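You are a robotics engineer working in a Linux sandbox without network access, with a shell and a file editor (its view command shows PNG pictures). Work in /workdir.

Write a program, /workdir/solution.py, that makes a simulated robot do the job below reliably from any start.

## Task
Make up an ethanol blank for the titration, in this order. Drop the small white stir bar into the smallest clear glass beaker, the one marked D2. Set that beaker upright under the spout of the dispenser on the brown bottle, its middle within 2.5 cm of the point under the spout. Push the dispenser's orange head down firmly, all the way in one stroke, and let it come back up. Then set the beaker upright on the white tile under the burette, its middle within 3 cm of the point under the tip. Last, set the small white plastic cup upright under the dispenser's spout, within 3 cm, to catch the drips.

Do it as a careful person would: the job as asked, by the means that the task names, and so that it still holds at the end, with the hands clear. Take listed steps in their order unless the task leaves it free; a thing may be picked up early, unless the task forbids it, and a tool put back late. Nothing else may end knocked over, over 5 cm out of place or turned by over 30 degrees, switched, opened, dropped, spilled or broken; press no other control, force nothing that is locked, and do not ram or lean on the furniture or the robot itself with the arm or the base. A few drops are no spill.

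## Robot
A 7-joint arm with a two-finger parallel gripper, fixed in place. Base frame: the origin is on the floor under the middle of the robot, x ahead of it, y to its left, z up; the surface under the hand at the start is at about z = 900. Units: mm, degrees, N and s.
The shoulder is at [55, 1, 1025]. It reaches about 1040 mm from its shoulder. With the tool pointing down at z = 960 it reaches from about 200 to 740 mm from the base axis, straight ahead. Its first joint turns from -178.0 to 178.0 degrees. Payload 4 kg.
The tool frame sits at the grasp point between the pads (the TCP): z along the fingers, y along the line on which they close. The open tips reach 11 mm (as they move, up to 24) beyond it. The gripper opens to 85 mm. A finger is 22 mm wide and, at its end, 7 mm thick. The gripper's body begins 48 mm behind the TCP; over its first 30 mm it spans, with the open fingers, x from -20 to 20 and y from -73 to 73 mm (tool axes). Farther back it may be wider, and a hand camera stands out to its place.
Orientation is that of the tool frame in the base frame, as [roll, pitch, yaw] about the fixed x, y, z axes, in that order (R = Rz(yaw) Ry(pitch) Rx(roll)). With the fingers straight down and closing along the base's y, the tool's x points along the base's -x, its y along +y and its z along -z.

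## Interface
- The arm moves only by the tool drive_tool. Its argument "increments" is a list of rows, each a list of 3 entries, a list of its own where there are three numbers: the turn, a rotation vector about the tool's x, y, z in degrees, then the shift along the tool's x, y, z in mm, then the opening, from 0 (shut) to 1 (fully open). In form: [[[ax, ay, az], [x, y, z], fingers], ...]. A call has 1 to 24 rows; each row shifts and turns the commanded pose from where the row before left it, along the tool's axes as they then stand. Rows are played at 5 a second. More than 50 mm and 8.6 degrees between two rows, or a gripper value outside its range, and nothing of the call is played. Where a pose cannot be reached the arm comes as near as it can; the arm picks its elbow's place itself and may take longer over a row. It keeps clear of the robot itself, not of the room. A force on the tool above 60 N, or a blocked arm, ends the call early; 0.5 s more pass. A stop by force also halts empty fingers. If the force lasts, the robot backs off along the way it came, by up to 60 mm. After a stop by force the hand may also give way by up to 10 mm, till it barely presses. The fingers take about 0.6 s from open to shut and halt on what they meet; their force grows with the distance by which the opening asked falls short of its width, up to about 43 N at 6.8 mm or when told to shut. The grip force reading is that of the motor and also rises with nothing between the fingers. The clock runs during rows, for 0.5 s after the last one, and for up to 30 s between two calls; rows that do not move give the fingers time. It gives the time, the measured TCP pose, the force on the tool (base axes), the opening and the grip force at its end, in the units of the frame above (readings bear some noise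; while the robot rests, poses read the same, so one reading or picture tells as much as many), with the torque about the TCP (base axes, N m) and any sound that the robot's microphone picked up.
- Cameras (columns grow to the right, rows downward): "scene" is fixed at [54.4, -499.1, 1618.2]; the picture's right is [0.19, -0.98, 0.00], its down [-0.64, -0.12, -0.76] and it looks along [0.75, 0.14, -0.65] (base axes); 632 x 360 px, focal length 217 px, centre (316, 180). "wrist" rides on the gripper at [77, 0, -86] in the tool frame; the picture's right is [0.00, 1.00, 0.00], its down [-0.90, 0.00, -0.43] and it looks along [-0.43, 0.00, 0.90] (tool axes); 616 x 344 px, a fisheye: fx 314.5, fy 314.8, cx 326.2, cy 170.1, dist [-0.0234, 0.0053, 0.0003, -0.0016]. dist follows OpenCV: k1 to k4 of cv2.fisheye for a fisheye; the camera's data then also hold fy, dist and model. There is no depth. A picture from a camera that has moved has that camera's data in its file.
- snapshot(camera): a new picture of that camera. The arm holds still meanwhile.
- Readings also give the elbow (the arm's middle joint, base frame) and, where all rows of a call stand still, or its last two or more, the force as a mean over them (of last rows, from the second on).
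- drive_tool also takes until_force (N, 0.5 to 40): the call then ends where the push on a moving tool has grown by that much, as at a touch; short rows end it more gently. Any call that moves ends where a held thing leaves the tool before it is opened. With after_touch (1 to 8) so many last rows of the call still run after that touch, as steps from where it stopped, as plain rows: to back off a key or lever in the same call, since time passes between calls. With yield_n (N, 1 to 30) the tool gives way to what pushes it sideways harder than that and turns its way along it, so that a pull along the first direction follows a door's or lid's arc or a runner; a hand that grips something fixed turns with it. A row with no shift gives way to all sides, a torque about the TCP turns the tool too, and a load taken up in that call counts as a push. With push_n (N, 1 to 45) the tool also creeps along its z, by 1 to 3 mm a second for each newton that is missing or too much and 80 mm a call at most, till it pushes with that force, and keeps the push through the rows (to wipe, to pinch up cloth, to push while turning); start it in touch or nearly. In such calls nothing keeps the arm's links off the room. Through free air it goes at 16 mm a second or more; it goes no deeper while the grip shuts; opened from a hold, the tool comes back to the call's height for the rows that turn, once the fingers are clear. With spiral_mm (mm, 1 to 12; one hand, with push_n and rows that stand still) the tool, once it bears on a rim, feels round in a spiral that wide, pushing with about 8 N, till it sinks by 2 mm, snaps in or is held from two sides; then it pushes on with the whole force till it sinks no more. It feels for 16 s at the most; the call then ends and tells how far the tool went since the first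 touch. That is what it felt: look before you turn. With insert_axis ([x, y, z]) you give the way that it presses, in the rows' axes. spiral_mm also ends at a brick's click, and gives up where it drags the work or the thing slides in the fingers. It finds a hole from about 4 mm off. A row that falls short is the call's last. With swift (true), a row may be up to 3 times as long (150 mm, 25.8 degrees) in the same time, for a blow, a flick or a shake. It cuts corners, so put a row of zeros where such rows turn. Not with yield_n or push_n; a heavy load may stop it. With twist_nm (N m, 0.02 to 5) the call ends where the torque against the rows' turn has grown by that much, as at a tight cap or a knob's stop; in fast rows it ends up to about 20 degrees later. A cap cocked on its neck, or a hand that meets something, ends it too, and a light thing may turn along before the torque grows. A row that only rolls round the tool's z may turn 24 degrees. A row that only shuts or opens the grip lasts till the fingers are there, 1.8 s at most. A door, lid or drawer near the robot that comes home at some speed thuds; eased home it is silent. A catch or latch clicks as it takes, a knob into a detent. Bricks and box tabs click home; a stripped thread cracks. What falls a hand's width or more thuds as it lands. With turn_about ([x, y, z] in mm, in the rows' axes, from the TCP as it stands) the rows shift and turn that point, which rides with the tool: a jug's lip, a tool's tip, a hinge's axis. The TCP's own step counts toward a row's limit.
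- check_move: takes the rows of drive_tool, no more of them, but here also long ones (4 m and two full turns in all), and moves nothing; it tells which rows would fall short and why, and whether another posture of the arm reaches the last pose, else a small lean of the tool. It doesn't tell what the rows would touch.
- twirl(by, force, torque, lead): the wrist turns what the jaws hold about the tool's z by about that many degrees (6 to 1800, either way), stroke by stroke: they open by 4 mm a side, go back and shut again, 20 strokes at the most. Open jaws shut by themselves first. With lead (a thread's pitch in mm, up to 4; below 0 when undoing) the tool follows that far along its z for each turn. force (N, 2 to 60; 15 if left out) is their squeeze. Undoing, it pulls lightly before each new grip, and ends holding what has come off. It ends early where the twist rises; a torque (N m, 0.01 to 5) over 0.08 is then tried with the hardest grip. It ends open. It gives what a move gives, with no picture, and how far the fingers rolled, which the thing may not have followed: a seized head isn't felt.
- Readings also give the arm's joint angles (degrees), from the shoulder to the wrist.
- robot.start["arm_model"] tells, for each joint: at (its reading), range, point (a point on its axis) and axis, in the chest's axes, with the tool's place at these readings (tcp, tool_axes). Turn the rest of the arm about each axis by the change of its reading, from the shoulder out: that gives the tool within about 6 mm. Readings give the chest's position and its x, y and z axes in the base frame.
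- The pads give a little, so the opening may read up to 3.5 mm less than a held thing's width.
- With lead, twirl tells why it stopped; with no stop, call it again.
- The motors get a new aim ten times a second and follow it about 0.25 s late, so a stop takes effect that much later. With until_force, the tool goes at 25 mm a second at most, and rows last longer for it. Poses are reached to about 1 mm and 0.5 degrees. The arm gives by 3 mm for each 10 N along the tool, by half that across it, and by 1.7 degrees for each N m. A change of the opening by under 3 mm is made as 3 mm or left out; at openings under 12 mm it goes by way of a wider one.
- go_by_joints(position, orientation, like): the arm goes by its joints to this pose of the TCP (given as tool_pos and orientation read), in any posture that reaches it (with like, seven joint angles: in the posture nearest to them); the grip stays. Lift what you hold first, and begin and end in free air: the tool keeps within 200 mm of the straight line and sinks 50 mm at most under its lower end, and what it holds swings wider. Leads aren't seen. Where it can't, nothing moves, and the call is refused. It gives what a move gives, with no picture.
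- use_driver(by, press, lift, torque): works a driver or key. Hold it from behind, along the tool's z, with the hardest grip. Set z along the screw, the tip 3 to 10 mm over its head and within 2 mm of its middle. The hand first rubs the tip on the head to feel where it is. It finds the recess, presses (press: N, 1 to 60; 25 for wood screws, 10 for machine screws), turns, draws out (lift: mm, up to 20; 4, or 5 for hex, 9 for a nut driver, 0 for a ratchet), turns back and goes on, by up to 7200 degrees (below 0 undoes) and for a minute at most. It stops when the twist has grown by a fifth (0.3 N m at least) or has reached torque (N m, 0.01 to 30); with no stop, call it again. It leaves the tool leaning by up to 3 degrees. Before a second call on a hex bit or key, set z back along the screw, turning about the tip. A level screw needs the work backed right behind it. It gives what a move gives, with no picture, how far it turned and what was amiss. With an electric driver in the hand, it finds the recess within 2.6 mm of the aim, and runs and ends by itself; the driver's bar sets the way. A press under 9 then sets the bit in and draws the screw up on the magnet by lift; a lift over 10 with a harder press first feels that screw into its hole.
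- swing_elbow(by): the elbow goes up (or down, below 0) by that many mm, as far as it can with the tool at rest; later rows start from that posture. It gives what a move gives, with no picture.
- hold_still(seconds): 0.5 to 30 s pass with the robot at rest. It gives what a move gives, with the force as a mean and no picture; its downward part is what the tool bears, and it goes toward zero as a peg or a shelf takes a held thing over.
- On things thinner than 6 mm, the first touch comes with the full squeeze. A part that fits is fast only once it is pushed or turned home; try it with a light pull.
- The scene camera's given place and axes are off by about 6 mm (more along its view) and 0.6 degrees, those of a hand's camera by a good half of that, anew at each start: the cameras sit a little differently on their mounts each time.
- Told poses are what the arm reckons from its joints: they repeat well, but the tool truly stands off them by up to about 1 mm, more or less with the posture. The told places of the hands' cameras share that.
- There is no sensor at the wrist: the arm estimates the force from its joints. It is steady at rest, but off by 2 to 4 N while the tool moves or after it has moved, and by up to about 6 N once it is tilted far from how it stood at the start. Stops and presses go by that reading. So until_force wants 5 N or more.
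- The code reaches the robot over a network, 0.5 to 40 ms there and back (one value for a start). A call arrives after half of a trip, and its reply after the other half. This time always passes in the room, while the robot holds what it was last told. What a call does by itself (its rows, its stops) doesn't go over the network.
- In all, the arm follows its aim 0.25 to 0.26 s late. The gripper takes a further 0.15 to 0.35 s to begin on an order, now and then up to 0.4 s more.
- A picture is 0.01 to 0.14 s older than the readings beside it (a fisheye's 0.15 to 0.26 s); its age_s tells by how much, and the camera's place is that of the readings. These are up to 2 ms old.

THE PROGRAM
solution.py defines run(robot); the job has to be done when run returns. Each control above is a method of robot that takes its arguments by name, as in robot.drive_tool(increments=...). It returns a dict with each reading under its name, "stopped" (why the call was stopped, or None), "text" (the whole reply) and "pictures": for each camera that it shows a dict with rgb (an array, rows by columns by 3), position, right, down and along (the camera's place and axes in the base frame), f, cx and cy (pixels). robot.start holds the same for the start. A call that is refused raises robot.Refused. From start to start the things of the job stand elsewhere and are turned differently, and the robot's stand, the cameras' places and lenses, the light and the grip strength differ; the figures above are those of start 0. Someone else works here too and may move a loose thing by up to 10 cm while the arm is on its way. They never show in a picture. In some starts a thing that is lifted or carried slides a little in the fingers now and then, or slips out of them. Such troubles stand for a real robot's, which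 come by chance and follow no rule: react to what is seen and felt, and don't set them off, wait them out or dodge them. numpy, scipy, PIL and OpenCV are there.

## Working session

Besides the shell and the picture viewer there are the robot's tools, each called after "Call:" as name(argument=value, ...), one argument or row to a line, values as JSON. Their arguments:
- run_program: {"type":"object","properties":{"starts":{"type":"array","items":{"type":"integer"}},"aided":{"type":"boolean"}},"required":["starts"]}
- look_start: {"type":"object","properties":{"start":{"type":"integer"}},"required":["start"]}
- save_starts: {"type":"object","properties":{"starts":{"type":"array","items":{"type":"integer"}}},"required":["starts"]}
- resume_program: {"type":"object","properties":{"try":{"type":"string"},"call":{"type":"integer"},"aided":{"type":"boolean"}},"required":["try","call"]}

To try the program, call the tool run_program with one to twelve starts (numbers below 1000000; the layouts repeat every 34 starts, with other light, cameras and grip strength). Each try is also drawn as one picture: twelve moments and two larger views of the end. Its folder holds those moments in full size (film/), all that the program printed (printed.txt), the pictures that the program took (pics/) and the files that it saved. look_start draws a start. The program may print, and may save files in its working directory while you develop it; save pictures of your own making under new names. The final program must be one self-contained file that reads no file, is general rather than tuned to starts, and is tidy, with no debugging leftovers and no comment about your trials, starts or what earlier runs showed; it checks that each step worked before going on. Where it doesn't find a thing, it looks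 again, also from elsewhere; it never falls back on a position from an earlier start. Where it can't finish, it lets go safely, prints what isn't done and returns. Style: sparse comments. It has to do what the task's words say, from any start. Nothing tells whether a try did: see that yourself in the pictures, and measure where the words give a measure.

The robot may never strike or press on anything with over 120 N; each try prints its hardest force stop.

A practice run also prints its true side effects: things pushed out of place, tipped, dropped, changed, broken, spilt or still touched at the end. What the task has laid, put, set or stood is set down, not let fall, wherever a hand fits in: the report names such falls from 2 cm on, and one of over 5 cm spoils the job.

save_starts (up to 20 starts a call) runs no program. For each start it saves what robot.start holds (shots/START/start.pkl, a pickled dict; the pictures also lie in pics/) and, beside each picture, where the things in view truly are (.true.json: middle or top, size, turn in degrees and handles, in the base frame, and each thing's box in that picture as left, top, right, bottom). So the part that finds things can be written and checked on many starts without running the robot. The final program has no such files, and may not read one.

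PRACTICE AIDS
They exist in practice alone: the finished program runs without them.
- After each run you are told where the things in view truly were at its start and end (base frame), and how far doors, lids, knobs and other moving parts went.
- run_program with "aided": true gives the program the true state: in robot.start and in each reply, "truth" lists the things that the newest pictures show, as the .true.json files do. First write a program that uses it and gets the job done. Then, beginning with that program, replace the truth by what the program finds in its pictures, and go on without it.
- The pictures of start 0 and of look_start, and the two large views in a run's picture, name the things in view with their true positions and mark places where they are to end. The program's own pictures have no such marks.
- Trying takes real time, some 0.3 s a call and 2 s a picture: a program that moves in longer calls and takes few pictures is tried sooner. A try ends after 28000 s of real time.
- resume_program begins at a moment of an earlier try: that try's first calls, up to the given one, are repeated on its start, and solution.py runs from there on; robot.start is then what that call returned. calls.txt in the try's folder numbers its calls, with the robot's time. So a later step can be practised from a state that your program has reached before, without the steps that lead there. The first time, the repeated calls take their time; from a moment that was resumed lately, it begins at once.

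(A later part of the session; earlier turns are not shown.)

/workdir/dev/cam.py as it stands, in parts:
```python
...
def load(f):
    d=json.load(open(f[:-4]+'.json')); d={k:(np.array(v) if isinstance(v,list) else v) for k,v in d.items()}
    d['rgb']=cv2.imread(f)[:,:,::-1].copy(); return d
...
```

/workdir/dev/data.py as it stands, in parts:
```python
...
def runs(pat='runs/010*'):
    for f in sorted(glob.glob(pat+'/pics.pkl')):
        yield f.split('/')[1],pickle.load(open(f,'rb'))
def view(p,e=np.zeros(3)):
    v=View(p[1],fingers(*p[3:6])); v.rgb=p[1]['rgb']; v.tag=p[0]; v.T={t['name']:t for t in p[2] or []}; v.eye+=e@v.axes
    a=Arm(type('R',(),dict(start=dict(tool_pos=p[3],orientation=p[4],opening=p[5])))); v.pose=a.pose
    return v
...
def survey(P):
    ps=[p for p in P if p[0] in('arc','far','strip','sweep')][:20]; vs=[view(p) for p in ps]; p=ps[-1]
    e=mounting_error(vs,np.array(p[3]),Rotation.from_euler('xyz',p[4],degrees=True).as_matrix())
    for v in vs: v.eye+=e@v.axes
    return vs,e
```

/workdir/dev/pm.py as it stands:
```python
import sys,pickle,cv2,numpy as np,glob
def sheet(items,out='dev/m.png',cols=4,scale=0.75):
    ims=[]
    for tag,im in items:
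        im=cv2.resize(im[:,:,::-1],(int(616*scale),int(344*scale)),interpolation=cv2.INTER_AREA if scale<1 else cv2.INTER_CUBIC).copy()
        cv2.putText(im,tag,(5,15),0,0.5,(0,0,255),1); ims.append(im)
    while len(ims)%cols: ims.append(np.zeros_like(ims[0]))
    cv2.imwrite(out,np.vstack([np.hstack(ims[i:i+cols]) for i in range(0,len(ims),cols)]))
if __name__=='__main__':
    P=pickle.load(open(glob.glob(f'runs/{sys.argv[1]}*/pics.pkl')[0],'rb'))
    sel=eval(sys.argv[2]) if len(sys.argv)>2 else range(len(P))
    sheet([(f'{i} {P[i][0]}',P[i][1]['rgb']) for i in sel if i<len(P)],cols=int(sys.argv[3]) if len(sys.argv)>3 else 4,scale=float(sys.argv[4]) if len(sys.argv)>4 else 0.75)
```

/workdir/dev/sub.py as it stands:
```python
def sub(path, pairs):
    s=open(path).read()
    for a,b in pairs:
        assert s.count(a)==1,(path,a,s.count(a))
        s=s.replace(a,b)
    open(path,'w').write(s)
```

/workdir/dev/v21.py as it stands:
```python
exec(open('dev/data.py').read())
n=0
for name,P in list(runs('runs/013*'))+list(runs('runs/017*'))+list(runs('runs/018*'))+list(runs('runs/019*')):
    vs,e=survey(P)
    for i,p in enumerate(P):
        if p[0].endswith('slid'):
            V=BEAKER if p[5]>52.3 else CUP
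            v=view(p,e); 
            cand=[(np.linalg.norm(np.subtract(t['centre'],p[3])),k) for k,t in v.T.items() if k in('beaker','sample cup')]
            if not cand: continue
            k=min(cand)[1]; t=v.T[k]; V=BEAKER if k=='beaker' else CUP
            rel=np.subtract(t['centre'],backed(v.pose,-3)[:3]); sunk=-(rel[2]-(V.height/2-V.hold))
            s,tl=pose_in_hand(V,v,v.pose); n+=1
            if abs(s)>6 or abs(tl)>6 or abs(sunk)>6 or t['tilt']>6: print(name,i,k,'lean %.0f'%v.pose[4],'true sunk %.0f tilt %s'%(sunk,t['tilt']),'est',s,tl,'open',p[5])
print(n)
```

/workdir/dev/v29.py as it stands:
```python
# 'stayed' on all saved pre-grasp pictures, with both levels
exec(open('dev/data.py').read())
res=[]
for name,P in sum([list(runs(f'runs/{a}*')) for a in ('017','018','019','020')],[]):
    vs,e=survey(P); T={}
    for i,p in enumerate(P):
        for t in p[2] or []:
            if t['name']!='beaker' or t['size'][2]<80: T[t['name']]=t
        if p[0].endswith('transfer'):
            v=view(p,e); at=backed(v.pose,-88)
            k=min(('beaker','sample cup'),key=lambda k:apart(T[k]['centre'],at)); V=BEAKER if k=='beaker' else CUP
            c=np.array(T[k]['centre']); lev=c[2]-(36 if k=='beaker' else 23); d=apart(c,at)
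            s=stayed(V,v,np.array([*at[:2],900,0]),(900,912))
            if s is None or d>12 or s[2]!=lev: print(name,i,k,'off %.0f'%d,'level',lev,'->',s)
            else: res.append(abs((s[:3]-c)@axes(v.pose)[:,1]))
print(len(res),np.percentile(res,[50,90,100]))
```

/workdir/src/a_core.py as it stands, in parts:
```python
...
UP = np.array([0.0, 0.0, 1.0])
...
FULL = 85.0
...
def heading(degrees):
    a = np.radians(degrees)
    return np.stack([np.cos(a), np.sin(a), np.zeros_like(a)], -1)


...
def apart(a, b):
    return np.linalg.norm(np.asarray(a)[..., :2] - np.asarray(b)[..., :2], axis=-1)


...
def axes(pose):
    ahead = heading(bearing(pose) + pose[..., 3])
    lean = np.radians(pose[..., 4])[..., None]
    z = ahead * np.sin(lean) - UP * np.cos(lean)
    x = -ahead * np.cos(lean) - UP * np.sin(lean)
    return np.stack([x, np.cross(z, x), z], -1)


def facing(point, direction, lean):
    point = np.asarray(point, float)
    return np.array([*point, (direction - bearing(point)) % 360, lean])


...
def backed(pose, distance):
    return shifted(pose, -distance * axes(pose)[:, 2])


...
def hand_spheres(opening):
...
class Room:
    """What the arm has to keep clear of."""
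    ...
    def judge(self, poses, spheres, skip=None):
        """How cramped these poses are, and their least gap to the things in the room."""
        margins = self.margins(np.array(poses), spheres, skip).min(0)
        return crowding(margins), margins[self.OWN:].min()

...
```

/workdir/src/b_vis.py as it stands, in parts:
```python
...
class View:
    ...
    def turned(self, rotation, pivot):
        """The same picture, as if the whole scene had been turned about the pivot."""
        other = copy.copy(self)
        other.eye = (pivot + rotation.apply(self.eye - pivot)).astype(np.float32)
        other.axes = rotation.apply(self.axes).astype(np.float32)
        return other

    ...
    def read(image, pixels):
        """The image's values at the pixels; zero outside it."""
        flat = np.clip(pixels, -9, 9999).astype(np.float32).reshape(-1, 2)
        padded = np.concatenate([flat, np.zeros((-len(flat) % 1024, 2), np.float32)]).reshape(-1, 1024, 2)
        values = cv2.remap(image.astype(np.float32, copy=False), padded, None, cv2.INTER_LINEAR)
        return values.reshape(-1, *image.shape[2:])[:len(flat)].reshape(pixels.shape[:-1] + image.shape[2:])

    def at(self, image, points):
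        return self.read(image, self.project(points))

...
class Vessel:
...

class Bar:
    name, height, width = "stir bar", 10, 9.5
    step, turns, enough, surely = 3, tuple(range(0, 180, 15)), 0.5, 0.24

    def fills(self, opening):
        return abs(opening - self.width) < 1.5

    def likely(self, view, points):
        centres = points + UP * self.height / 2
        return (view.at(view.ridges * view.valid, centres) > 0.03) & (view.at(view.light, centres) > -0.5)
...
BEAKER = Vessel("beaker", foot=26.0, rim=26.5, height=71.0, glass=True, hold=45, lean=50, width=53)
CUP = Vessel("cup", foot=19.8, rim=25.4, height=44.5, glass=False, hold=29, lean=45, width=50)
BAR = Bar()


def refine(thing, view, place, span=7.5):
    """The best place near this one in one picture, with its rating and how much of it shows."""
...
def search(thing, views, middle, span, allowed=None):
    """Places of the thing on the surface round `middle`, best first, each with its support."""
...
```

```bash
cd /workdir && grep -n "move cup" runs/021_start60/log.txt; awk '/^move cup/{f=1} f' runs/021_start60/log.txt | head -75 | cut -c1-250
```

```text
336:move cup [598.7, 173.2, 900.0] 12
move cup [598.7, 173.2, 900.0] 12
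> find cup
  #195 drive_tool t=242.8 [394.8, 35.8, 1086.7] open 85.1 0.1 F [0.8, -0.3, 2.1] q [26, -15, 16, 117, 5, 53, -2]  
  #196 drive_tool t=244.7 [257.5, 111.9, 1036.5] open 85.1 0.0 F [1.0, 0.4, 1.1] q [35, -25, 3, 129, 3, 57, -4]  
< < travel = True [0.4s]
  pic 51 move/find
< < search cup = ((0.17, [295.9, 134.0, 900.0, 0.0]), (-0.03, [295.6, 126.0, 900.0, 0.0]), (-0.04, [174.6, 63.5, 900.0, 0.0]), (-0.11, [302.7, 131.8, 900.0, 0.0])) [0.0s]
< find = [295.9, 134.0, 900.0, 0.0] [0.6s]
> transfer cup [598.7, 173.2, 900.0] 45
< < plan_move = ([294.3, 135.4, 931.1, 290.0, 45.0], arr) [0.1s]
  #199 drive_tool t=246.6 [257.8, 111.8, 1036.6] open 85.1 0.0 F [1.2, 0.5, 1.1] q [35, -25, 3, 129, 3, 57, -4]  [('mean force', [1.11, 0.45, 1.08])]
  #200 drive_tool t=248.9 [253.0, 143.0, 1014.6] open 85.1 0.1 F [2.2, -0.4, 0.7] q [51, 0, 5, 114, 8, 76, 36]  
  #201 drive_tool t=251.2 [248.3, 173.8, 990.9] open 85.1 0.0 F [1.5, -0.2, 1.7] q [74, 14, -14, 122, 37, 80, 32]  
< < travel = True [0.0s]
  pic 52 move/transfer
< < < search cup = ((0.14, [290.9, 132.2, 900.0, 0.0]), (-0.12, [297.7, 128.4, 900.0, 0.0]), (-0.12, [276.4, 74.7, 900.0, 0.0]), (-0.12, [275.4, 79.0, 900.0, 0.0])) [0.0s]
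< < stayed cup = [290.9, 132.2, 900.0, 0.0] [0.0s]
  #204 drive_tool t=254.7 [290.8, 131.8, 931.3] open 85.1 0.2 F [1.8, 0.2, 1.5] q [70, 18, -8, 133, 47, 64, 27]  
  #205 drive_tool t=256.0 [290.9, 131.6, 931.6] open 50.4 15.8 F [1.9, -0.1, 5.2] q [70, 18, -8, 133, 47, 64, 27]  [('mean force', [1.94, -0.01, 3.18])]
     ~ sample cup [293.0, 130.0, 923.0] tilt 1 yaw 112.0 rel [ 2. -2. -9.]
> > carry arr
  #206 drive_tool t=257.3 [295.4, 135.5, 955.9] open 50.4 15.5 F [1.3, 0.1, 0.6] q [69, 15, -8, 130, 45, 68, 32]  
     ~ sample cup [297.0, 134.0, 947.0] tilt 1 yaw 112.0 rel [ 2. -2. -9.]
  pic 53 transfer/carry/slid
< < < < pose_in_hand cup = (0, 0) [0.1s]
< < < slid = None [0.1s]
  #209 drive_tool t=260.0 [352.0, 142.0, 956.0] open 50.4 15.3 F [1.3, 0.3, 1.9] q [62, 17, -5, 127, 50, 64, 39]  
     ~ sample cup [354.0, 140.0, 947.0] tilt 1 yaw 113.0 rel [ 2. -2. -9.]
     ~ sample cup [355.0, 140.0, 947.0] tilt 1 yaw 113.0 rel [ 3. -2. -9.]
  pic 54 transfer/carry/slid
< < < < pose_in_hand cup = (0, 0) [0.1s]
< < < slid = None [0.2s]
  #212 drive_tool t=262.8 [410.8, 150.3, 956.6] open 50.4 15.8 F [1.6, -0.3, 1.8] q [56, 20, -2, 122, 55, 60, 45]  
     ~ sample cup [413.0, 149.0, 948.0] tilt 1 yaw 114.0 rel [ 2. -1. -9.]
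  pic 55 transfer/carry/slid
< < < < pose_in_hand cup = (0, 0) [0.0s]
< < < slid = None [0.1s]
  #215 drive_tool t=265.2 [457.3, 156.6, 955.1] open 41.2 0.1 F [1.6, 0.3, 2.3] q [52, 23, 0, 117, 57, 57, 51] stopped in row 4: the held thing left the tool; the commanded pose is  [('stopped in row 4', 'the held thing left the tool; the commanded p
     ~ sample cup [393.0, 191.0, 923.0] tilt 81 yaw 74.0 rel [-64.  34. -32.]
> > release
  #216 drive_tool t=266.7 [457.4, 156.5, 955.0] open 85.1 0.1 F [1.4, 0.2, 2.4] q [52, 23, 0, 117, 57, 57, 51]  [('mean force', [1.42, 0.2, 2.35])]
     ~ sample cup [393.0, 192.0, 923.0] tilt 81 yaw 74.0 rel [-64.  36. -32.]
> > > withdraw
  #217 drive_tool t=268.8 [428.6, 178.1, 1033.8] open 85.1 0.0 F [2.2, -0.2, 1.6] q [55, 15, -4, 110, 50, 70, 60]  
> find cup
  #218 drive_tool t=271.4 [422.2, 158.3, 1034.8] open 85.1 0.2 F [1.3, -0.7, 1.5] q [34, 18, 5, 88, 7, 82, 49]  
  #219 drive_tool t=273.7 [416.3, 140.0, 1036.4] open 85.1 0.1 F [0.8, 0.8, 1.2] q [30, -2, 9, 113, 0, 49, 0]  
< < travel = True [0.0s]
  pic 56 move/find
< < search cup = ((-0.11, [390.6, 193.0, 900.0, 0.0]), (-0.11, [397.4, 194.2, 900.0, 0.0]), (-0.12, [393.9, 185.0, 900.0, 0.0]), (-0.12, [408.6, 189.5, 900.0, 0.0])) [0.0s]
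  #222 drive_tool t=275.9 [371.9, 122.5, 1087.3] open 85.1 0.1 F [0.6, 1.3, 1.7] q [32, -20, 7, 124, 6, 42, -7]  
< < travel = True [0.0s]
  pic 57 move/find
< < search cup = ((-0.08, [398.6, 190.5, 900.0, 0.0]), (-0.12, [404.2, 188.5, 900.0, 0.0]), (-0.12, [394.9, 179.7, 900.0, 0.0]), (-0.12, [395.9, 193.3, 900.0, 0.0])) [0.0s]
  #225 drive_tool t=282.0 [362.7, 170.5, 998.7] open 85.1 0.1 F [1.7, 1.0, 2.5] q [107, 2, 38, 139, 68, 52, -129]  
< < travel = True [0.0s]
  pic 58 move/find
< < search cup = ((-0.12, [389.9, 186.5, 900.0, 0.0]), (-0.12, [392.7, 193.3, 900.0, 0.0])) [0.0s]
> > survey -10
> > > sweep 320 1215 -5 [-85, -62, -40, -18, 4, 26, 48]
  #228 drive_tool t=285.4 [287.3, 1.4, 1078.3] open 85.1 0.0 F [0.9, 0.4, 1.6] q [100, -37, 27, 126, 41, 96, -104]  
  #229 swing_elbow t=287.7 [287.7, 1.9, 1078.6] open 85.1 0.0 F [1.6, -0.6, 1.6] q [54, -28, 11, 125, 31, 75, -77]  [('out of reach, approached as far as the arm can', 'row 1')]
  #230 drive_tool t=289.7 [200.4, -167.1, 1145.7] open 85.1 0.0 F [1.1, -0.2, 0.4] q [42, -36, 35, 105, 28, 102, -70]  
  #231 swing_elbow t=291.9 [200.6, -167.1, 1145.8] open 85.1 0.0 F [1.9, -0.1, 0.8] q [-3, -23, 23, 104, 14, 91, -39]  [('out of reach, approached as far as the arm can', 'row 1')]
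  #232 drive_tool t=293.8 [87.1, -318.3, 1214.4] open 85.1 0.0 F [1.4, -1.2, 0.3] q [-5, -10, 67, 79, 10, 100, -11]  
< < < < travel = True [0.4s]
  pic 59 sweep
  #235 drive_tool t=296.5 [211.2, -283.1, 1215.4] open 85.1 0.0 F [0.8, -0.2, 0.6] q [2, -6, 57, 79, 6, 99, -6]  
  pic 60 sweep
  #238 drive_tool t=299.0 [305.6, -205.5, 1215.1] open 85.1 0.1 F [0.1, -0.9, 0.6] q [10, -4, 46, 78, 3, 99, -3]  
  pic 61 sweep
  #241 drive_tool t=301.4 [364.6, -98.7, 1214.5] open 85.1 0.1 F [1.0, -1.3, 1.2] q [19, -3, 34, 78, 2, 99, -2]  
  pic 62 sweep
  #244 drive_tool t=304.0 [378.5, 22.9, 1214.4] open 85.1 0.1 F [1.4, -0.1, 1.2] q [28, -2, 22, 78, 1, 99, -1]  
  pic 63 sweep
```

```bash
cd /workdir && python dev/pm.py 021_start60 "[52,53,54,55,56,57,58]" 3 0.8
```

```text
(no output)
```

View /workdir/dev/m.png

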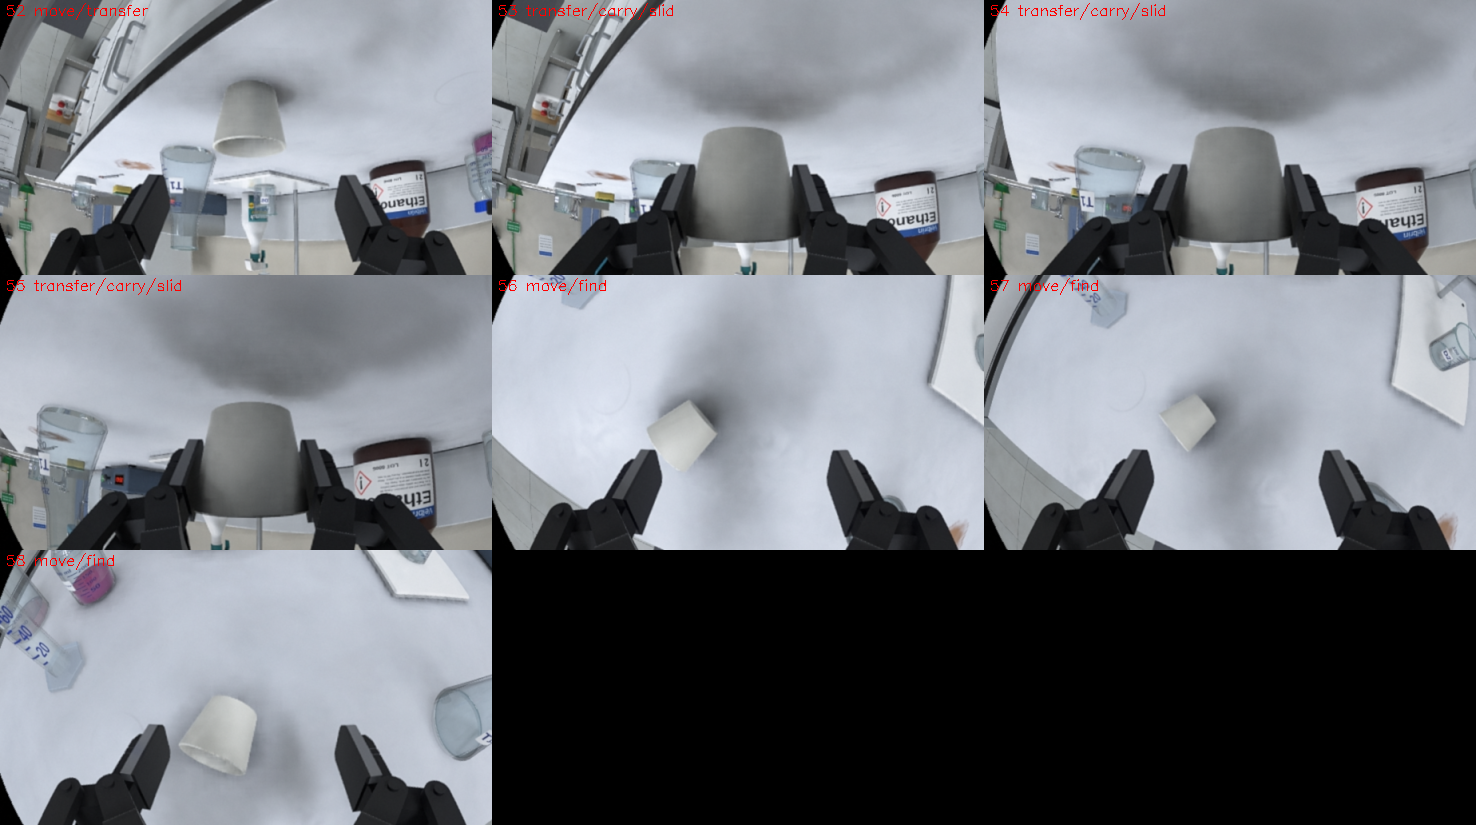

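```bash
cd /workdir && grep -l "left the tool" runs/*/log.txt | tr '\n' ' '; echo; grep -c "slid = slid" runs/0{12,13,17,18,19,20,21}*/log.txt | grep -v ":0"; grep -h "slid = lost" runs/*/log.txt | wc -l; cat dev/replay.py; cat dev/press.py | head -40; cat build.sh; cat dev/data.py; sed -n '210,222p' runs/021_start60/calls.txt | cut -c1-150
```

```text
runs/010_start26/log.txt runs/021_start60/log.txt 
runs/013_start18/log.txt:2
runs/013_start23/log.txt:1
runs/013_start26/log.txt:3
runs/017_start9/log.txt:2
runs/018_start12/log.txt:1
runs/020_start51/log.txt:2
runs/021_start54/log.txt:1
0
exec(open('dev/data.py').read())
class Fake:
    Refused=RuntimeError
    def __init__(s,p): s.start={'tool_pos':p[3],'orientation':p[4],'opening':p[5]}
def surveyed(name):
    P=pickle.load(open(glob.glob(f'runs/{name}/pics.pkl')[0],'rb'))
    ps=[p for p in P if p[0]=='sweep'][:20]; vs=[view(p) for p in ps]
    job=Job(Fake(ps[-1])); it=iter([vs[:7],vs[7:14],vs[14:]]); job.sweep=lambda *a:next(it)
    assert job.survey()
    return job,P

import pickle
def run(robot):
    job = Job(robot); arm = job.arm; arm.opening = 0
    job.head = np.array([636, -396, 1207.]); job.spot = np.array([541, -301, 900.]); job.tile = np.array([354, -523, 900.]); job.note_fixtures()
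    job.room.solids["flask"] = [(219, -290, 45, 900, 1045), (629, -78, 30, 900, 1105)]
    above = arm.pose; down = arm.frame.T @ -UP
    for part in ROWS:
        r = robot.drive_tool(increments=[[[0, 0, 0], (down * d).tolist(), 0] for d in part])
        print(r["time_s"], r["tool_pos"], r["contact_force"], r["stopped"])
    r = robot.drive_tool(increments=[[[0, 0, 0], (-down * 10).tolist(), 0]] * 9); arm.state = r
    arm.grip(85); job.note(BEAKER, np.array([541, -300, 900., 0]))
    pose = min(job.grasps(BEAKER, job.places[BEAKER]), key=lambda o: o[0])[1]
    job.travel(backed(pose, 85)); arm.line(backed(pose, 30), 10)
    cv2.imwrite("level.png", arm.picture()["rgb"][:, :, ::-1])
#!/bin/bash
cd /workdir
if [ "$1" = dev ]; then cat src/a_core.py src/b_vis.py src/c_job.py dev/spy.py > solution.py; else cat src/a_core.py src/b_vis.py src/c_job.py > solution.py; fi
python -c "import ast;ast.parse(open('solution.py').read())"
import pickle,glob,numpy as np,cv2,sys
exec(open('src/a_core.py').read()+open('src/b_vis.py').read()+open('src/c_job.py').read())
def fingers(pos,ori,opening):
    R=Rotation.from_euler('xyz',ori,degrees=True).as_matrix(); s=hand_spheres(opening)[:34]
    return np.column_stack([np.array(pos)+s[:,:3]@R.T,s[:,3]])
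def runs(pat='runs/010*'):
    for f in sorted(glob.glob(pat+'/pics.pkl')):
        yield f.split('/')[1],pickle.load(open(f,'rb'))
def view(p,e=np.zeros(3)):
    v=View(p[1],fingers(*p[3:6])); v.rgb=p[1]['rgb']; v.tag=p[0]; v.T={t['name']:t for t in p[2] or []}; v.eye+=e@v.axes
    a=Arm(type('R',(),dict(start=dict(tool_pos=p[3],orientation=p[4],opening=p[5])))); v.pose=a.pose
    return v
def truth(P):
    T={}
    for p in P:
        for t in p[2] or []:
            if t['name']!='beaker' or t['size'][2]<80: T.setdefault(t['name'],t)
    return T
def survey(P):
    ps=[p for p in P if p[0] in('arc','far','strip','sweep')][:20]; vs=[view(p) for p in ps]; p=ps[-1]
    e=mounting_error(vs,np.array(p[3]),Rotation.from_euler('xyz',p[4],degrees=True).as_matrix())
    for v in vs: v.eye+=e@v.axes
    return vs,e
210 261.0 s hold_still
211 261.0 s snapshot
212 262.8 s drive_tool
213 263.8 s hold_still
214 263.8 s snapshot
215 265.2 s drive_tool
216 266.7 s drive_tool
217 268.8 s drive_tool
218 271.4 s drive_tool
219 273.7 s drive_tool
220 274.7 s hold_still
221 274.7 s snapshot
222 275.9 s drive_tool
```

```bash
cd /workdir && cat > dev/v31.py <<'E'
exec(open('dev/data.py').read())
room=Room(); H=hand_spheres(FULL)
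def c(pose,sw=True):
    return room.judge(np.linspace(pose,backed(pose,70),4),H)[0]
for r in (220,280,350,450,550,650):
    out=[]
    for d in range(0,360,20):
        p=np.array([60+r,0,930.])
        best=[]
        for flip,lean in ((0,-35),(180,35),(180,15)):
            best.append(min(c(facing(p,d+flip+s,lean))+abs(s)/5 for s in (-12,0,12)))
        out.append('%d/%d/%d'%tuple(np.minimum(best,99)))
    print(r,' '.join(out))
    print('   put',[ (L,int(min(c(facing(p,d,L)) for d in range(0,360,10)))) for L in (48,-48,-58,-68)])
E
python dev/v31.py
```

```text
220 56/0/0 17/0/0 3/0/0 1/0/0 0/0/0 0/0/0 1/1/0 26/26/0 99/99/2 99/99/7 99/99/2 26/26/0 1/1/0 0/0/0 0/0/0 1/0/0 3/0/0 17/0/0
   put [(48, 0), (-48, 1), (-58, 3), (-68, 18)]
280 51/0/0 6/0/0 2/0/0 0/0/0 0/0/0 0/0/0 0/0/0 2/2/0 71/71/0 99/99/4 71/71/0 2/2/0 0/0/0 0/0/0 0/0/0 0/0/0 2/0/0 6/0/0
   put [(48, 0), (-48, 0), (-58, 2), (-68, 3)]
350 46/0/0 5/0/0 1/0/0 0/0/0 0/0/0 0/0/0 0/0/0 0/0/0 2/2/0 24/24/4 2/2/0 0/0/0 0/0/0 0/0/0 0/0/0 0/0/0 1/0/0 5/0/0
   put [(48, 0), (-48, 0), (-58, 0), (-68, 1)]
450 99/66/0 7/5/0 1/1/0 0/0/0 0/0/0 0/0/0 0/0/0 0/0/0 0/0/0 4/4/5 0/0/0 0/0/0 0/0/0 0/0/0 0/0/0 0/0/0 1/1/0 7/5/0
   put [(48, 0), (-48, 0), (-58, 0), (-68, 0)]
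550 99/99/0 99/99/0 99/99/0 2/2/0 0/0/0 0/0/0 0/0/0 0/0/0 0/0/0 3/3/5 0/0/0 0/0/0 0/0/0 0/0/0 0/0/0 2/2/0 99/99/0 99/99/0
   put [(48, 0), (-48, 0), (-58, 0), (-68, 0)]
650 99/99/99 99/99/99 99/99/99 99/99/39 2/2/2 0/0/0 0/0/0 0/0/0 0/0/0 0/2/6 0/0/0 0/0/0 0/0/0 0/0/0 2/2/2 99/99/39 99/99/99 99/99/99
   put [(48, 0), (-48, 0), (-58, 0), (-68, 0)]
```

```bash
cd /workdir && cp -r src dev/src_bak_021 && cat > /tmp/e.py <<'E'
import sys; sys.path.insert(0,'dev')
from sub import sub
sub('src/b_vis.py',[('''class Bar:
''','''class Toppled:
    """A vessel on its side; its place is the point under its middle, and the way its mouth faces."""
    step, turns, enough, surely = 6, tuple(range(0, 360, 20)), 0.5, 0.04

    def __init__(self, vessel):
        self.vessel, self.height = vessel, vessel.foot + vessel.rim
        self.tilt = np.degrees(np.arctan2(vessel.height, vessel.rim - vessel.foot))

    def likely(self, view, points):
        return view.at(view.valid, points + UP * self.height / 2) > 0

    def rate(self, view, places, sigma):
        rating, cover = np.zeros((2, len(places)))
        for turn in np.unique(places[:, 3]):
            same = places[:, 3] == turn
            raising = Rotation.from_rotvec(self.tilt * np.cross(heading(turn), UP), degrees=True)
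            feet = raising.apply(places[same, :3] + UP * self.height / 2) - UP * self.vessel.height / 2
            rating[same], cover[same] = self.vessel.rate(view.turned(raising, np.zeros(3)), feet, sigma)
        return rating, cover


class Bar:
'''),('''BAR = Bar()
''','''TOPPLED_CUP = Toppled(CUP)
BAR = Bar()
''')])
E
python /tmp/e.py; cat > dev/v32.py <<'E'
exec(open('dev/data.py').read())
import time
from multiprocessing import Pool
def one(f):
    P=pickle.load(open(f,'rb')); _,e=survey(P); out=[]
    for i,p in enumerate(P):
        if p[0].endswith('find') and (i%4==0 or '021_start60' in f):
            v=view(p,e); c=v.eye+v.axes[2]*(900-v.eye[2])/v.axes[2][2]
            t=time.time(); r=search(TOPPLED_CUP,[v],np.append(c[:2],900.),190)
            near=min(((apart(t_['centre'],r[0][1]),n) for n,t_ in v.T.items()),default=(0,'')) if r else None
            if r: out.append((round(r[0][0],2),f.split('/')[1],i,r[0][1].round().tolist(),near[1],round(near[0]),round(time.time()-t,1)))
    return out
fs=sorted(glob.glob('runs/021*/pics.pkl')+glob.glob('runs/020*/pics.pkl'))
with Pool(6) as pool: R=sum(pool.map(one,fs),[])
R.sort(reverse=True); print(len(R))
for r in R[:30]: print(r)
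E
nproc; time python dev/v32.py
```

```text
2multiprocessing.pool.RemoteTraceback: 
"""
Traceback (most recent call last):
  File "/workdir/dev/v32.py", line 10, in one
    near=min(((apart(t_['centre'],r[0][1]),n) for n,t_ in v.T.items()),default=(0,'')) if r else None
         ~~~^^^^^^^^^^^^^^^^^^^^^^^^^^^^^^^^^^^^^^^^^^^^^^^^^^^^^^^^^^^^^^^^^^^^^^^^^^
  File "/workdir/dev/v32.py", line 10, in <genexpr>
    near=min(((apart(t_['centre'],r[0][1]),n) for n,t_ in v.T.items()),default=(0,'')) if r else None
                     ~~^^^^^^^^^^
KeyError: 'centre'
"""

The above exception was the direct cause of the following exception:

Traceback (most recent call last):
  File "/workdir/dev/v32.py", line 14, in <module>
    with Pool(6) as pool: R=sum(pool.map(one,fs),[])
                                ~~~~~~~~^^^^^^^^
KeyError: 'centre'

real	0m25.975s
user	0m48.152s
sys	0m3.024s
```

```bash
cd /workdir && sed -i "s/for n,t_ in v.T.items())/for n,t_ in v.T.items() if 'centre' in t_)/; s/Pool(6)/Pool(2)/" dev/v32.py && time python dev/v32.py
```

```text
95
(np.float64(0.22), '021_start60', 57, [395.0, 194.0, 900.0, 152.0], 'sample cup', 3, 0.4)
(np.float64(0.14), '021_start41', 28, [132.0, 241.0, 900.0, 88.0], 'beaker', 102, 0.3)
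(np.float64(0.1), '021_start60', 51, [150.0, 223.0, 900.0, 92.0], 'sample cup', 170, 0.3)
(np.float64(0.1), '021_start60', 29, [152.0, 222.0, 900.0, 94.0], 'sample cup', 168, 0.3)
(np.float64(0.1), '021_start41', 20, [206.0, 309.0, 900.0, 180.0], 'beaker', 4, 0.3)
(np.float64(0.1), '020_start41', 20, [207.0, 310.0, 900.0, 180.0], 'beaker', 4, 0.4)
(np.float64(0.08), '021_start60', 23, [150.0, 224.0, 900.0, 92.0], 'sample cup', 171, 0.3)
(np.float64(0.08), '020_start45', 24, [112.0, 275.0, 900.0, 178.0], 'stir bar', 87, 0.4)
(np.float64(0.07), '020_start51', 52, [254.0, -242.0, 900.0, -4.0], 'conical flask', 58, 0.3)
(np.float64(0.07), '020_start44', 28, [316.0, 122.0, 900.0, 48.0], 'sample cup', 169, 0.4)
(np.float64(0.07), '020_start40', 20, [364.0, -200.0, 900.0, 150.0], 'sample cup', 30, 0.3)
(np.float64(0.05), '021_start56', 28, [238.0, 110.0, 900.0, 102.0], 'sample cup', 25, 0.4)
(np.float64(0.05), '021_start56', 20, [237.0, 135.0, 900.0, 250.0], 'sample cup', 1, 0.4)
(np.float64(0.04), '021_start60', 21, [269.0, 121.0, 900.0, 14.0], 'sample cup', 27, 0.3)
(np.float64(0.04), '021_start53', 28, [395.0, 28.0, 900.0, 136.0], 'sample cup', 51, 0.3)
(np.float64(0.04), '020_start46', 20, [440.0, 109.0, 900.0, 144.0], 'stir bar', 93, 0.4)
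(np.float64(0.03), '021_start53', 20, [349.0, -12.0, 900.0, 276.0], 'sample cup', 13, 0.4)
(np.float64(0.03), '020_start43', 20, [330.0, 19.0, 900.0, 338.0], 'sample cup', 23, 0.4)
(np.float64(0.03), '020_start40', 52, [196.0, -255.0, 900.0, 122.0], 'conical flask', 12, 0.4)
(np.float64(0.02), '021_start55', 20, [308.0, 26.0, 900.0, 330.0], 'conical flask', 26, 0.3)
(np.float64(0.02), '020_start40', 28, [192.0, -258.0, 900.0, 122.0], 'conical flask', 9, 0.4)
(np.float64(0.0), '021_start41', 48, [688.0, 30.0, 900.0, 0.0], 'stir bar', 113, 0.4)
(np.float64(-0.01), '021_start60', 20, [344.0, 375.0, 900.0, 232.0], 'beaker', 3, 0.4)
(np.float64(-0.01), '021_start58', 56, [550.0, 170.0, 900.0, 54.0], 'sample cup', 2, 0.3)
(np.float64(-0.01), '021_start55', 28, [142.0, 162.0, 900.0, 176.0], 'beaker', 130, 0.3)
(np.float64(-0.01), '020_start50', 20, [441.0, -54.0, 900.0, 162.0], 'beaker', 6, 0.3)
(np.float64(-0.01), '020_start45', 28, [394.0, 376.0, 900.0, -2.0], 'measuring cylinder', 16, 0.4)
(np.float64(-0.02), '020_start48', 48, [283.0, -7.0, 900.0, 140.0], 'sample cup', 90, 0.3)
(np.float64(-0.02), '020_start44', 20, [457.0, 274.0, 900.0, 46.0], 'beaker', 182, 0.4)
(np.float64(-0.03), '021_start57', 20, [245.0, 252.0, 900.0, 200.0], 'beaker', 3, 0.4)
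real	0m42.026s
user	1m20.258s
sys	0m1.808s
```

```bash
cd /workdir && cat > dev/v33.py <<'E'
exec(open('dev/data.py').read())
P=pickle.load(open('runs/021_start60/pics.pkl','rb')); _,e=survey(P); ims=[]
for i,p in enumerate(P):
    if i<56: continue
    v=view(p,e); g=np.array([393,192,900.])
    if v.at(v.valid,g+20*UP)<0.5: continue
    r=search(TOPPLED_CUP,[v],g,135)
    pl,ra,co=refine(TOPPLED_CUP,v,np.array([394,193,900,152.]))
    inside=v.at(v.yellow,pl[:3]+30*UP); out=np.median(v.at(v.yellow,pl[:3]+45*heading(np.arange(0,360,30.))))
    print(i,p[0],[(round(s,2),q.round().tolist()) for s,q in r[:2]],pl.round(),round(ra,2),round(co,2),'yellow %.3f %.3f'%(inside,out),round(np.linalg.norm(v.eye-g)))
    if i<59: ims.append(np.dstack([np.clip(128+v.yellow*800,0,255)]*3).astype(np.uint8)); ims.append(np.dstack([np.linalg.norm(v.edges[1.2],axis=2)*255]*3).astype(np.uint8))
sys.path.insert(0,'dev'); from pm import sheet
sheet([('',x) for x in ims],cols=2,scale=0.9)
E
python dev/v33.py
```

```text
56 move/find [(np.float64(0.03), [395.0, 192.0, 900.0, 154.0]), (np.float64(-0.12), [410.0, 186.0, 900.0, 58.0])] [395. 192. 900. 154.] 0.54 0.97 yellow 0.058 -0.005 254
57 move/find [(np.float64(0.22), [396.0, 194.0, 900.0, 152.0]), (np.float64(-0.07), [397.0, 199.0, 900.0, 160.0])] [396. 194. 900. 152.] 0.72 1.0 yellow 0.066 -0.003 307
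58 move/find [(np.float64(-0.02), [396.0, 194.0, 900.0, 152.0]), (np.float64(-0.11), [398.0, 200.0, 900.0, 150.0])] [394. 192. 900. 152.] 0.47 1.0 yellow 0.071 0.003 218
61 sweep [(np.float64(0.1), [398.0, 192.0, 900.0, 156.0]), (np.float64(-0.12), [395.0, 209.0, 900.0, 268.0])] [398. 192. 900. 156.] 0.6 1.0 yellow 0.055 -0.003 604
62 sweep [(np.float64(0.08), [397.0, 193.0, 900.0, 156.0]), (np.float64(-0.08), [390.0, 183.0, 900.0, 76.0])] [397. 193. 900. 156.] 0.58 1.0 yellow 0.052 -0.006 516
63 sweep [(np.float64(-0.04), [394.0, 191.0, 900.0, 72.0]), (np.float64(-0.12), [394.0, 199.0, 900.0, 58.0])] [397. 193. 900. 152.] 0.57 1.0 yellow 0.056 -0.003 443
64 sweep [(np.float64(0.26), [396.0, 194.0, 900.0, 150.0]), (np.float64(-0.03), [398.0, 200.0, 900.0, 154.0])] [396. 195. 900. 150.] 0.77 1.0 yellow 0.059 -0.008 408
65 sweep [(np.float64(0.22), [394.0, 195.0, 900.0, 150.0]), (np.float64(-0.07), [403.0, 193.0, 900.0, 252.0])] [393. 195. 900. 150.] 0.72 1.0 yellow 0.060 -0.004 422
66 sweep [(np.float64(0.22), [393.0, 195.0, 900.0, 152.0]), (np.float64(-0.06), [400.0, 191.0, 900.0, 332.0])] [393. 196. 900. 152.] 0.72 1.0 yellow 0.059 -0.002 444
67 sweep [(np.float64(0.15), [395.0, 195.0, 900.0, 150.0]), (np.float64(-0.08), [391.0, 180.0, 900.0, 326.0])] [395. 195. 900. 150.] 0.65 1.0 yellow 0.062 -0.004 430
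68 sweep [(np.float64(0.16), [395.0, 194.0, 900.0, 152.0]), (np.float64(-0.07), [397.0, 199.0, 900.0, 154.0])] [395. 194. 900. 154.] 0.66 1.0 yellow 0.057 -0.002 450
69 sweep [(np.float64(0.1), [396.0, 194.0, 900.0, 156.0]), (np.float64(0.02), [389.0, 192.0, 900.0, 54.0])] [396. 194. 900. 156.] 0.63 0.72 yellow 0.054 0.001 497
81 sweep [(np.float64(0.08), [398.0, 192.0, 900.0, 154.0]), (np.float64(-0.12), [398.0, 172.0, 900.0, 36.0])] [398. 192. 900. 154.] 0.58 1.0 yellow 0.053 -0.006 583
82 sweep [(np.float64(0.04), [397.0, 193.0, 900.0, 154.0]), (np.float64(-0.07), [390.0, 184.0, 900.0, 74.0])] [397. 192. 900. 154.] 0.54 1.0 yellow 0.056 -0.001 497
83 sweep [(np.float64(-0.09), [396.0, 195.0, 900.0, 62.0]), (np.float64(-0.12), [404.0, 185.0, 900.0, 58.0])] [396. 193. 900. 152.] 0.59 1.0 yellow 0.058 -0.002 432
84 sweep [(np.float64(0.17), [396.0, 195.0, 900.0, 150.0]), (np.float64(-0.0), [394.0, 191.0, 900.0, 148.0])] [396. 195. 900. 150.] 0.67 1.0 yellow 0.060 -0.007 407
85 sweep [(np.float64(0.22), [394.0, 195.0, 900.0, 150.0]), (np.float64(-0.1), [399.0, 185.0, 900.0, 326.0])] [393. 195. 900. 150.] 0.72 1.0 yellow 0.061 -0.003 433
86 sweep [(np.float64(0.19), [393.0, 194.0, 900.0, 152.0]), (np.float64(-0.12), [392.0, 184.0, 900.0, 44.0])] [393. 195. 900. 154.] 0.69 1.0 yellow 0.062 -0.002 452
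87 sweep [(np.float64(-0.02), [400.0, 193.0, 900.0, 64.0]), (np.float64(-0.12), [388.0, 177.0, 900.0, 326.0])] [394. 195. 900. 150.] 0.57 1.0 yellow 0.067 -0.004 432
88 sweep [(np.float64(0.26), [395.0, 195.0, 900.0, 150.0]), (np.float64(-0.0), [395.0, 191.0, 900.0, 154.0])] [396. 194. 900. 150.] 0.76 1.0 yellow 0.056 -0.007 442
89 sweep [(np.float64(0.1), [396.0, 194.0, 900.0, 158.0]), (np.float64(0.02), [389.0, 191.0, 900.0, 54.0])] [396. 194. 900. 158.] 0.64 0.73 yellow 0.057 -0.003 483
90 sweep [(np.float64(0.02), [398.0, 177.0, 900.0, 34.0]), (np.float64(-0.01), [396.0, 190.0, 900.0, 164.0])] [398. 191. 900. 150.] 0.55 0.31 yellow 0.055 -0.000 562
```

View /workdir/dev/m.png

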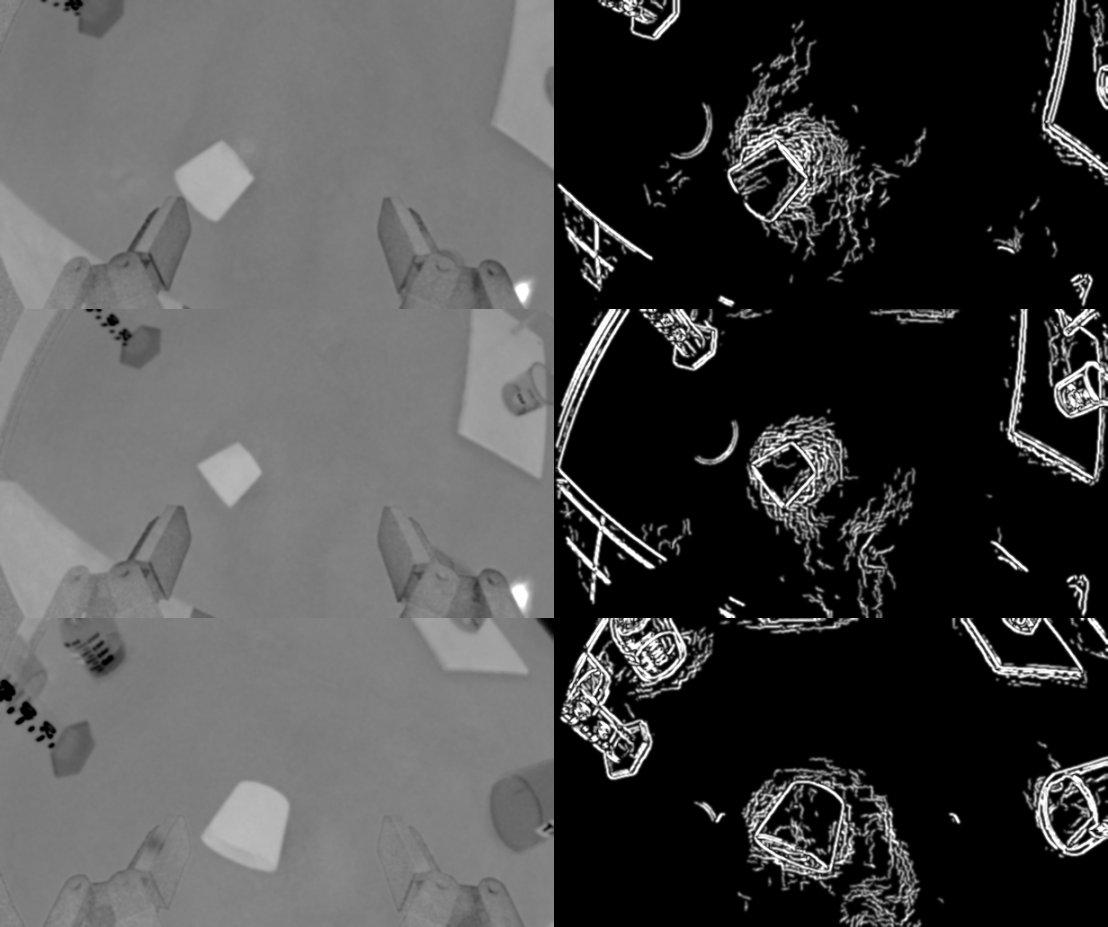

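```bash
cd /workdir && cat > dev/v34.py <<'E'
exec(open('dev/data.py').read())
P=pickle.load(open('runs/021_start60/pics.pkl','rb')); _,e=survey(P)
L=[view(P[i],e) for i in (56,57,58,64,65,66)]
U=[]
for name,Q in list(runs('runs/021*'))[:8]:
    _,e=survey(Q)
    for p in Q:
        T={t['name']:t for t in p[2] or []}
        if p[0] in('move/find','move/transfer','transfer/take','move/transfer/take') and 'sample cup' in T and T['sample cup']['tilt']<5:
            v=view(p,e); c=np.array([*T['sample cup']['centre'][:2],900,0.])
            if np.linalg.norm(v.eye-c[:3])<300 and refine(CUP,v,c)[2]>0.8: U.append((v,c))
print(len(U),T['sample cup'])
U=U[::2]
for foot,rim,h in product((18.5,19.2,19.8,20.5),(24.8,25.4,26),(43.5,44.5,45.5)):
    V=Vessel('c',foot,rim,h,False,29,45,50); Tp=Toppled(V)
    print(foot,rim,h,'%.3f %.3f'%(np.mean([refine(Tp,v,np.array([395,194,900,152.]),2.5)[1] for v in L]),np.mean([refine(V,v,c,5)[1] for v,c in U])))
E
python dev/v34.py
```

```text
44 {'name': 'sample cup', 'centre': [549.0, 169.0, 923.0], 'size': [54.0, 51.0, 45.0], 'yaw': 142.0, 'tilt': 0, 'foot_top_z': [900.0, 945.0]}
18.5 24.8 43.5 0.562 0.580
18.5 24.8 44.5 0.605 0.613
18.5 24.8 45.5 0.656 0.635
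18.5 25.4 43.5 0.585 0.589
18.5 25.4 44.5 0.640 0.631
18.5 25.4 45.5 0.691 0.654
18.5 26 43.5 0.596 0.638
18.5 26 44.5 0.656 0.686
18.5 26 45.5 0.704 0.693
19.2 24.8 43.5 0.571 0.592
19.2 24.8 44.5 0.612 0.630
19.2 24.8 45.5 0.653 0.647
19.2 25.4 43.5 0.609 0.601
19.2 25.4 44.5 0.646 0.646
19.2 25.4 45.5 0.695 0.662
19.2 26 43.5 0.626 0.654
19.2 26 44.5 0.672 0.701
19.2 26 45.5 0.722 0.690
19.8 24.8 43.5 0.585 0.607
19.8 24.8 44.5 0.614 0.643
19.8 24.8 45.5 0.651 0.654
19.8 25.4 43.5 0.623 0.612
19.8 25.4 44.5 0.654 0.653
19.8 25.4 45.5 0.693 0.663
19.8 26 43.5 0.658 0.669
19.8 26 44.5 0.700 0.704
19.8 26 45.5 0.736 0.685
20.5 24.8 43.5 0.598 0.619
20.5 24.8 44.5 0.619 0.654
20.5 24.8 45.5 0.633 0.648
20.5 25.4 43.5 0.633 0.625
20.5 25.4 44.5 0.659 0.661
20.5 25.4 45.5 0.689 0.658
20.5 26 43.5 0.663 0.679
20.5 26 44.5 0.711 0.699
20.5 26 45.5 0.742 0.674
```

```bash
cd /workdir && sed -i 's/product((18.5,19.2,19.8,20.5),(24.8,25.4,26),(43.5,44.5,45.5))/product((19.3,19.8,20.3),(26,26.4,26.8,27.2),(44.5,45,45.5))/' dev/v34.py && python dev/v34.py
```

```text
44 {'name': 'sample cup', 'centre': [549.0, 169.0, 923.0], 'size': [54.0, 51.0, 45.0], 'yaw': 142.0, 'tilt': 0, 'foot_top_z': [900.0, 945.0]}
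19.3 26 44.5 0.677 0.702
19.3 26 45 0.706 0.703
19.3 26 45.5 0.720 0.689
19.3 26.4 44.5 0.694 0.705
19.3 26.4 45 0.719 0.703
19.3 26.4 45.5 0.735 0.687
19.3 26.8 44.5 0.699 0.699
19.3 26.8 45 0.725 0.695
19.3 26.8 45.5 0.744 0.677
19.3 27.2 44.5 0.697 0.672
19.3 27.2 45 0.721 0.662
19.3 27.2 45.5 0.736 0.640
19.8 26 44.5 0.700 0.704
19.8 26 45 0.719 0.697
19.8 26 45.5 0.736 0.685
19.8 26.4 44.5 0.718 0.706
19.8 26.4 45 0.743 0.696
19.8 26.4 45.5 0.761 0.677
19.8 26.8 44.5 0.731 0.699
19.8 26.8 45 0.754 0.688
19.8 26.8 45.5 0.769 0.664
19.8 27.2 44.5 0.725 0.674
19.8 27.2 45 0.746 0.657
19.8 27.2 45.5 0.758 0.631
20.3 26 44.5 0.711 0.700
20.3 26 45 0.730 0.692
20.3 26 45.5 0.744 0.678
20.3 26.4 44.5 0.729 0.700
20.3 26.4 45 0.751 0.685
20.3 26.4 45.5 0.766 0.666
20.3 26.8 44.5 0.739 0.694
20.3 26.8 45 0.762 0.674
20.3 26.8 45.5 0.773 0.651
20.3 27.2 44.5 0.734 0.669
20.3 27.2 45 0.753 0.646
20.3 27.2 45.5 0.762 0.619
```

```bash
cd /workdir && python dev/v21.py 2>&1 | tail -15; python dev/v29.py 2>&1 | tail -8; cat > /tmp/e.py <<'E'
import sys; sys.path.insert(0,'dev')
from sub import sub
sub('src/b_vis.py',[('foot=19.8, rim=25.4, height=44.5','foot=19.8, rim=26.3, height=44.8'),
('''        rating, cover = np.zeros((2, len(places)))
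        for turn in np.unique(places[:, 3]):
            same = places[:, 3] == turn
            raising = Rotation.from_rotvec(self.tilt * np.cross(heading(turn), UP), degrees=True)
            feet = raising.apply(places[same, :3] + UP * self.height / 2) - UP * self.vessel.height / 2
            rating[same], cover[same] = self.vessel.rate(view.turned(raising, np.zeros(3)), feet, sigma)
        return rating, cover
''','''        middles = places[:, :3] + UP * self.height / 2
        rating, cover = np.zeros((2, len(places)))
        for turn in np.unique(places[:, 3]):
            same = places[:, 3] == turn
            raising = Rotation.from_rotvec(self.tilt * np.cross(heading(turn), UP), degrees=True)
            feet = raising.apply(middles[same]) - UP * self.vessel.height / 2
            rating[same], cover[same] = self.vessel.rate(view.turned(raising, np.zeros(3)), feet, sigma)
        ring = heading(np.arange(0, 360, 30.0)) @ view.axes
        inner, outer = (view.at(view.yellow, middles[:, None] + radius * ring) for radius in (15, 42))
        return rating * np.clip(0.5 + (inner.min(1) - np.median(outer, 1)) / 0.05, 0, 1), cover
''')])
E
python /tmp/e.py; python dev/v21.py 2>&1 | tail -15; python dev/v29.py 2>&1 | tail -8; python dev/v32.py | head -14
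```

```text
013_start21 49 sample cup lean 45 true sunk 2 tilt 2 est 6 -12 open 50.5
013_start23 45 sample cup lean 45 true sunk 25 tilt 0 est 30 -12 open 49.3
013_start26 27 beaker lean 50 true sunk 24 tilt 0 est 24 0 open 52.8
013_start26 40 beaker lean 50 true sunk 28 tilt 0 est 30 0 open 53.2
013_start26 44 beaker lean 50 true sunk 12 tilt 1 est 9 0 open 55.2
013_start26 45 beaker lean 50 true sunk 12 tilt 1 est 9 0 open 55.2
013_start26 46 beaker lean 50 true sunk 11 tilt 2 est 9 0 open 55.2
013_start26 51 sample cup lean 45 true sunk 20 tilt 12 est 21 -12 open 48.8
017_start9 40 beaker lean 50 true sunk 36 tilt 0 est 36 0 open 53.2
017_start9 44 beaker lean 50 true sunk 14 tilt 6 est 18 0 open 52.8
018_start12 50 sample cup lean 0 true sunk -1 tilt 0 est 21 24 open 51.5
018_start17 57 sample cup lean 45 true sunk -3 tilt 5 est 0 -12 open 48.3
018_start17 58 sample cup lean 45 true sunk -3 tilt 4 est 0 -12 open 48.3
019_start24 55 sample cup lean 45 true sunk -0 tilt 0 est 3 -12 open 50.0
611
018_start14 49 sample cup off 94 level 900.0 -> None
018_start22 49 sample cup off 83 level 900.0 -> None
019_start31 23 beaker off 54 level 900.0 -> None
106 [0.79538741 1.64832322 3.10145797]
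013_start18 28 beaker lean 50 true sunk 22 tilt 2 est 24 0 open 52.8
013_start23 45 sample cup lean 45 true sunk 25 tilt 0 est 33 -18 open 49.3
013_start26 27 beaker lean 50 true sunk 24 tilt 0 est 24 0 open 52.8
013_start26 40 beaker lean 50 true sunk 28 tilt 0 est 30 0 open 53.2
013_start26 44 beaker lean 50 true sunk 12 tilt 1 est 9 0 open 55.2
013_start26 45 beaker lean 50 true sunk 12 tilt 1 est 9 0 open 55.2
013_start26 46 beaker lean 50 true sunk 11 tilt 2 est 9 0 open 55.2
013_start26 51 sample cup lean 45 true sunk 20 tilt 12 est 21 -12 open 48.8
017_start9 40 beaker lean 50 true sunk 36 tilt 0 est 36 0 open 53.2
017_start9 44 beaker lean 50 true sunk 14 tilt 6 est 18 0 open 52.8
018_start12 50 sample cup lean 0 true sunk -1 tilt 0 est 30 30 open 51.5
019_start24 51 sample cup lean 45 true sunk -1 tilt 0 est 3 -12 open 50.0
611
018_start14 49 sample cup off 94 level 900.0 -> None
018_start22 49 sample cup off 83 level 900.0 -> None
019_start31 23 beaker off 54 level 900.0 -> None
106 [0.76652592 1.68860851 2.80573067]
92
(np.float64(0.29), '021_start60', 57, [395.0, 194.0, 900.0, 152.0], 'sample cup', 3, 0.5)
(np.float64(0.1), '021_start60', 58, [395.0, 193.0, 900.0, 152.0], 'sample cup', 3, 0.5)
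(np.float64(0.1), '021_start41', 28, [131.0, 241.0, 900.0, 90.0], 'beaker', 102, 0.4)
(np.float64(0.07), '021_start53', 28, [362.0, -4.0, 900.0, 134.0], 'sample cup', 7, 0.5)
(np.float64(0.06), '021_start60', 20, [198.0, 319.0, 900.0, 186.0], 'beaker', 160, 0.5)
(np.float64(0.06), '020_start40', 20, [362.0, -201.0, 900.0, 148.0], 'sample cup', 29, 0.5)
(np.float64(0.05), '021_start60', 22, [197.0, 314.0, 900.0, 186.0], 'beaker', 162, 0.5)
(np.float64(0.03), '021_start60', 28, [195.0, 315.0, 900.0, 186.0], 'beaker', 163, 0.5)
(np.float64(0.03), '021_start53', 20, [350.0, -11.0, 900.0, 274.0], 'sample cup', 12, 0.5)
(np.float64(0.02), '021_start56', 28, [240.0, 110.0, 900.0, 102.0], 'sample cup', 24, 0.5)
(np.float64(0.02), '021_start56', 20, [237.0, 135.0, 900.0, 250.0], 'sample cup', 1, 0.5)
(np.float64(0.02), '020_start48', 48, [220.0, -71.0, 900.0, 134.0], 'sample cup', 9, 0.4)
(np.float64(0.02), '020_start43', 20, [329.0, 19.0, 900.0, 338.0], 'sample cup', 23, 0.4)
```

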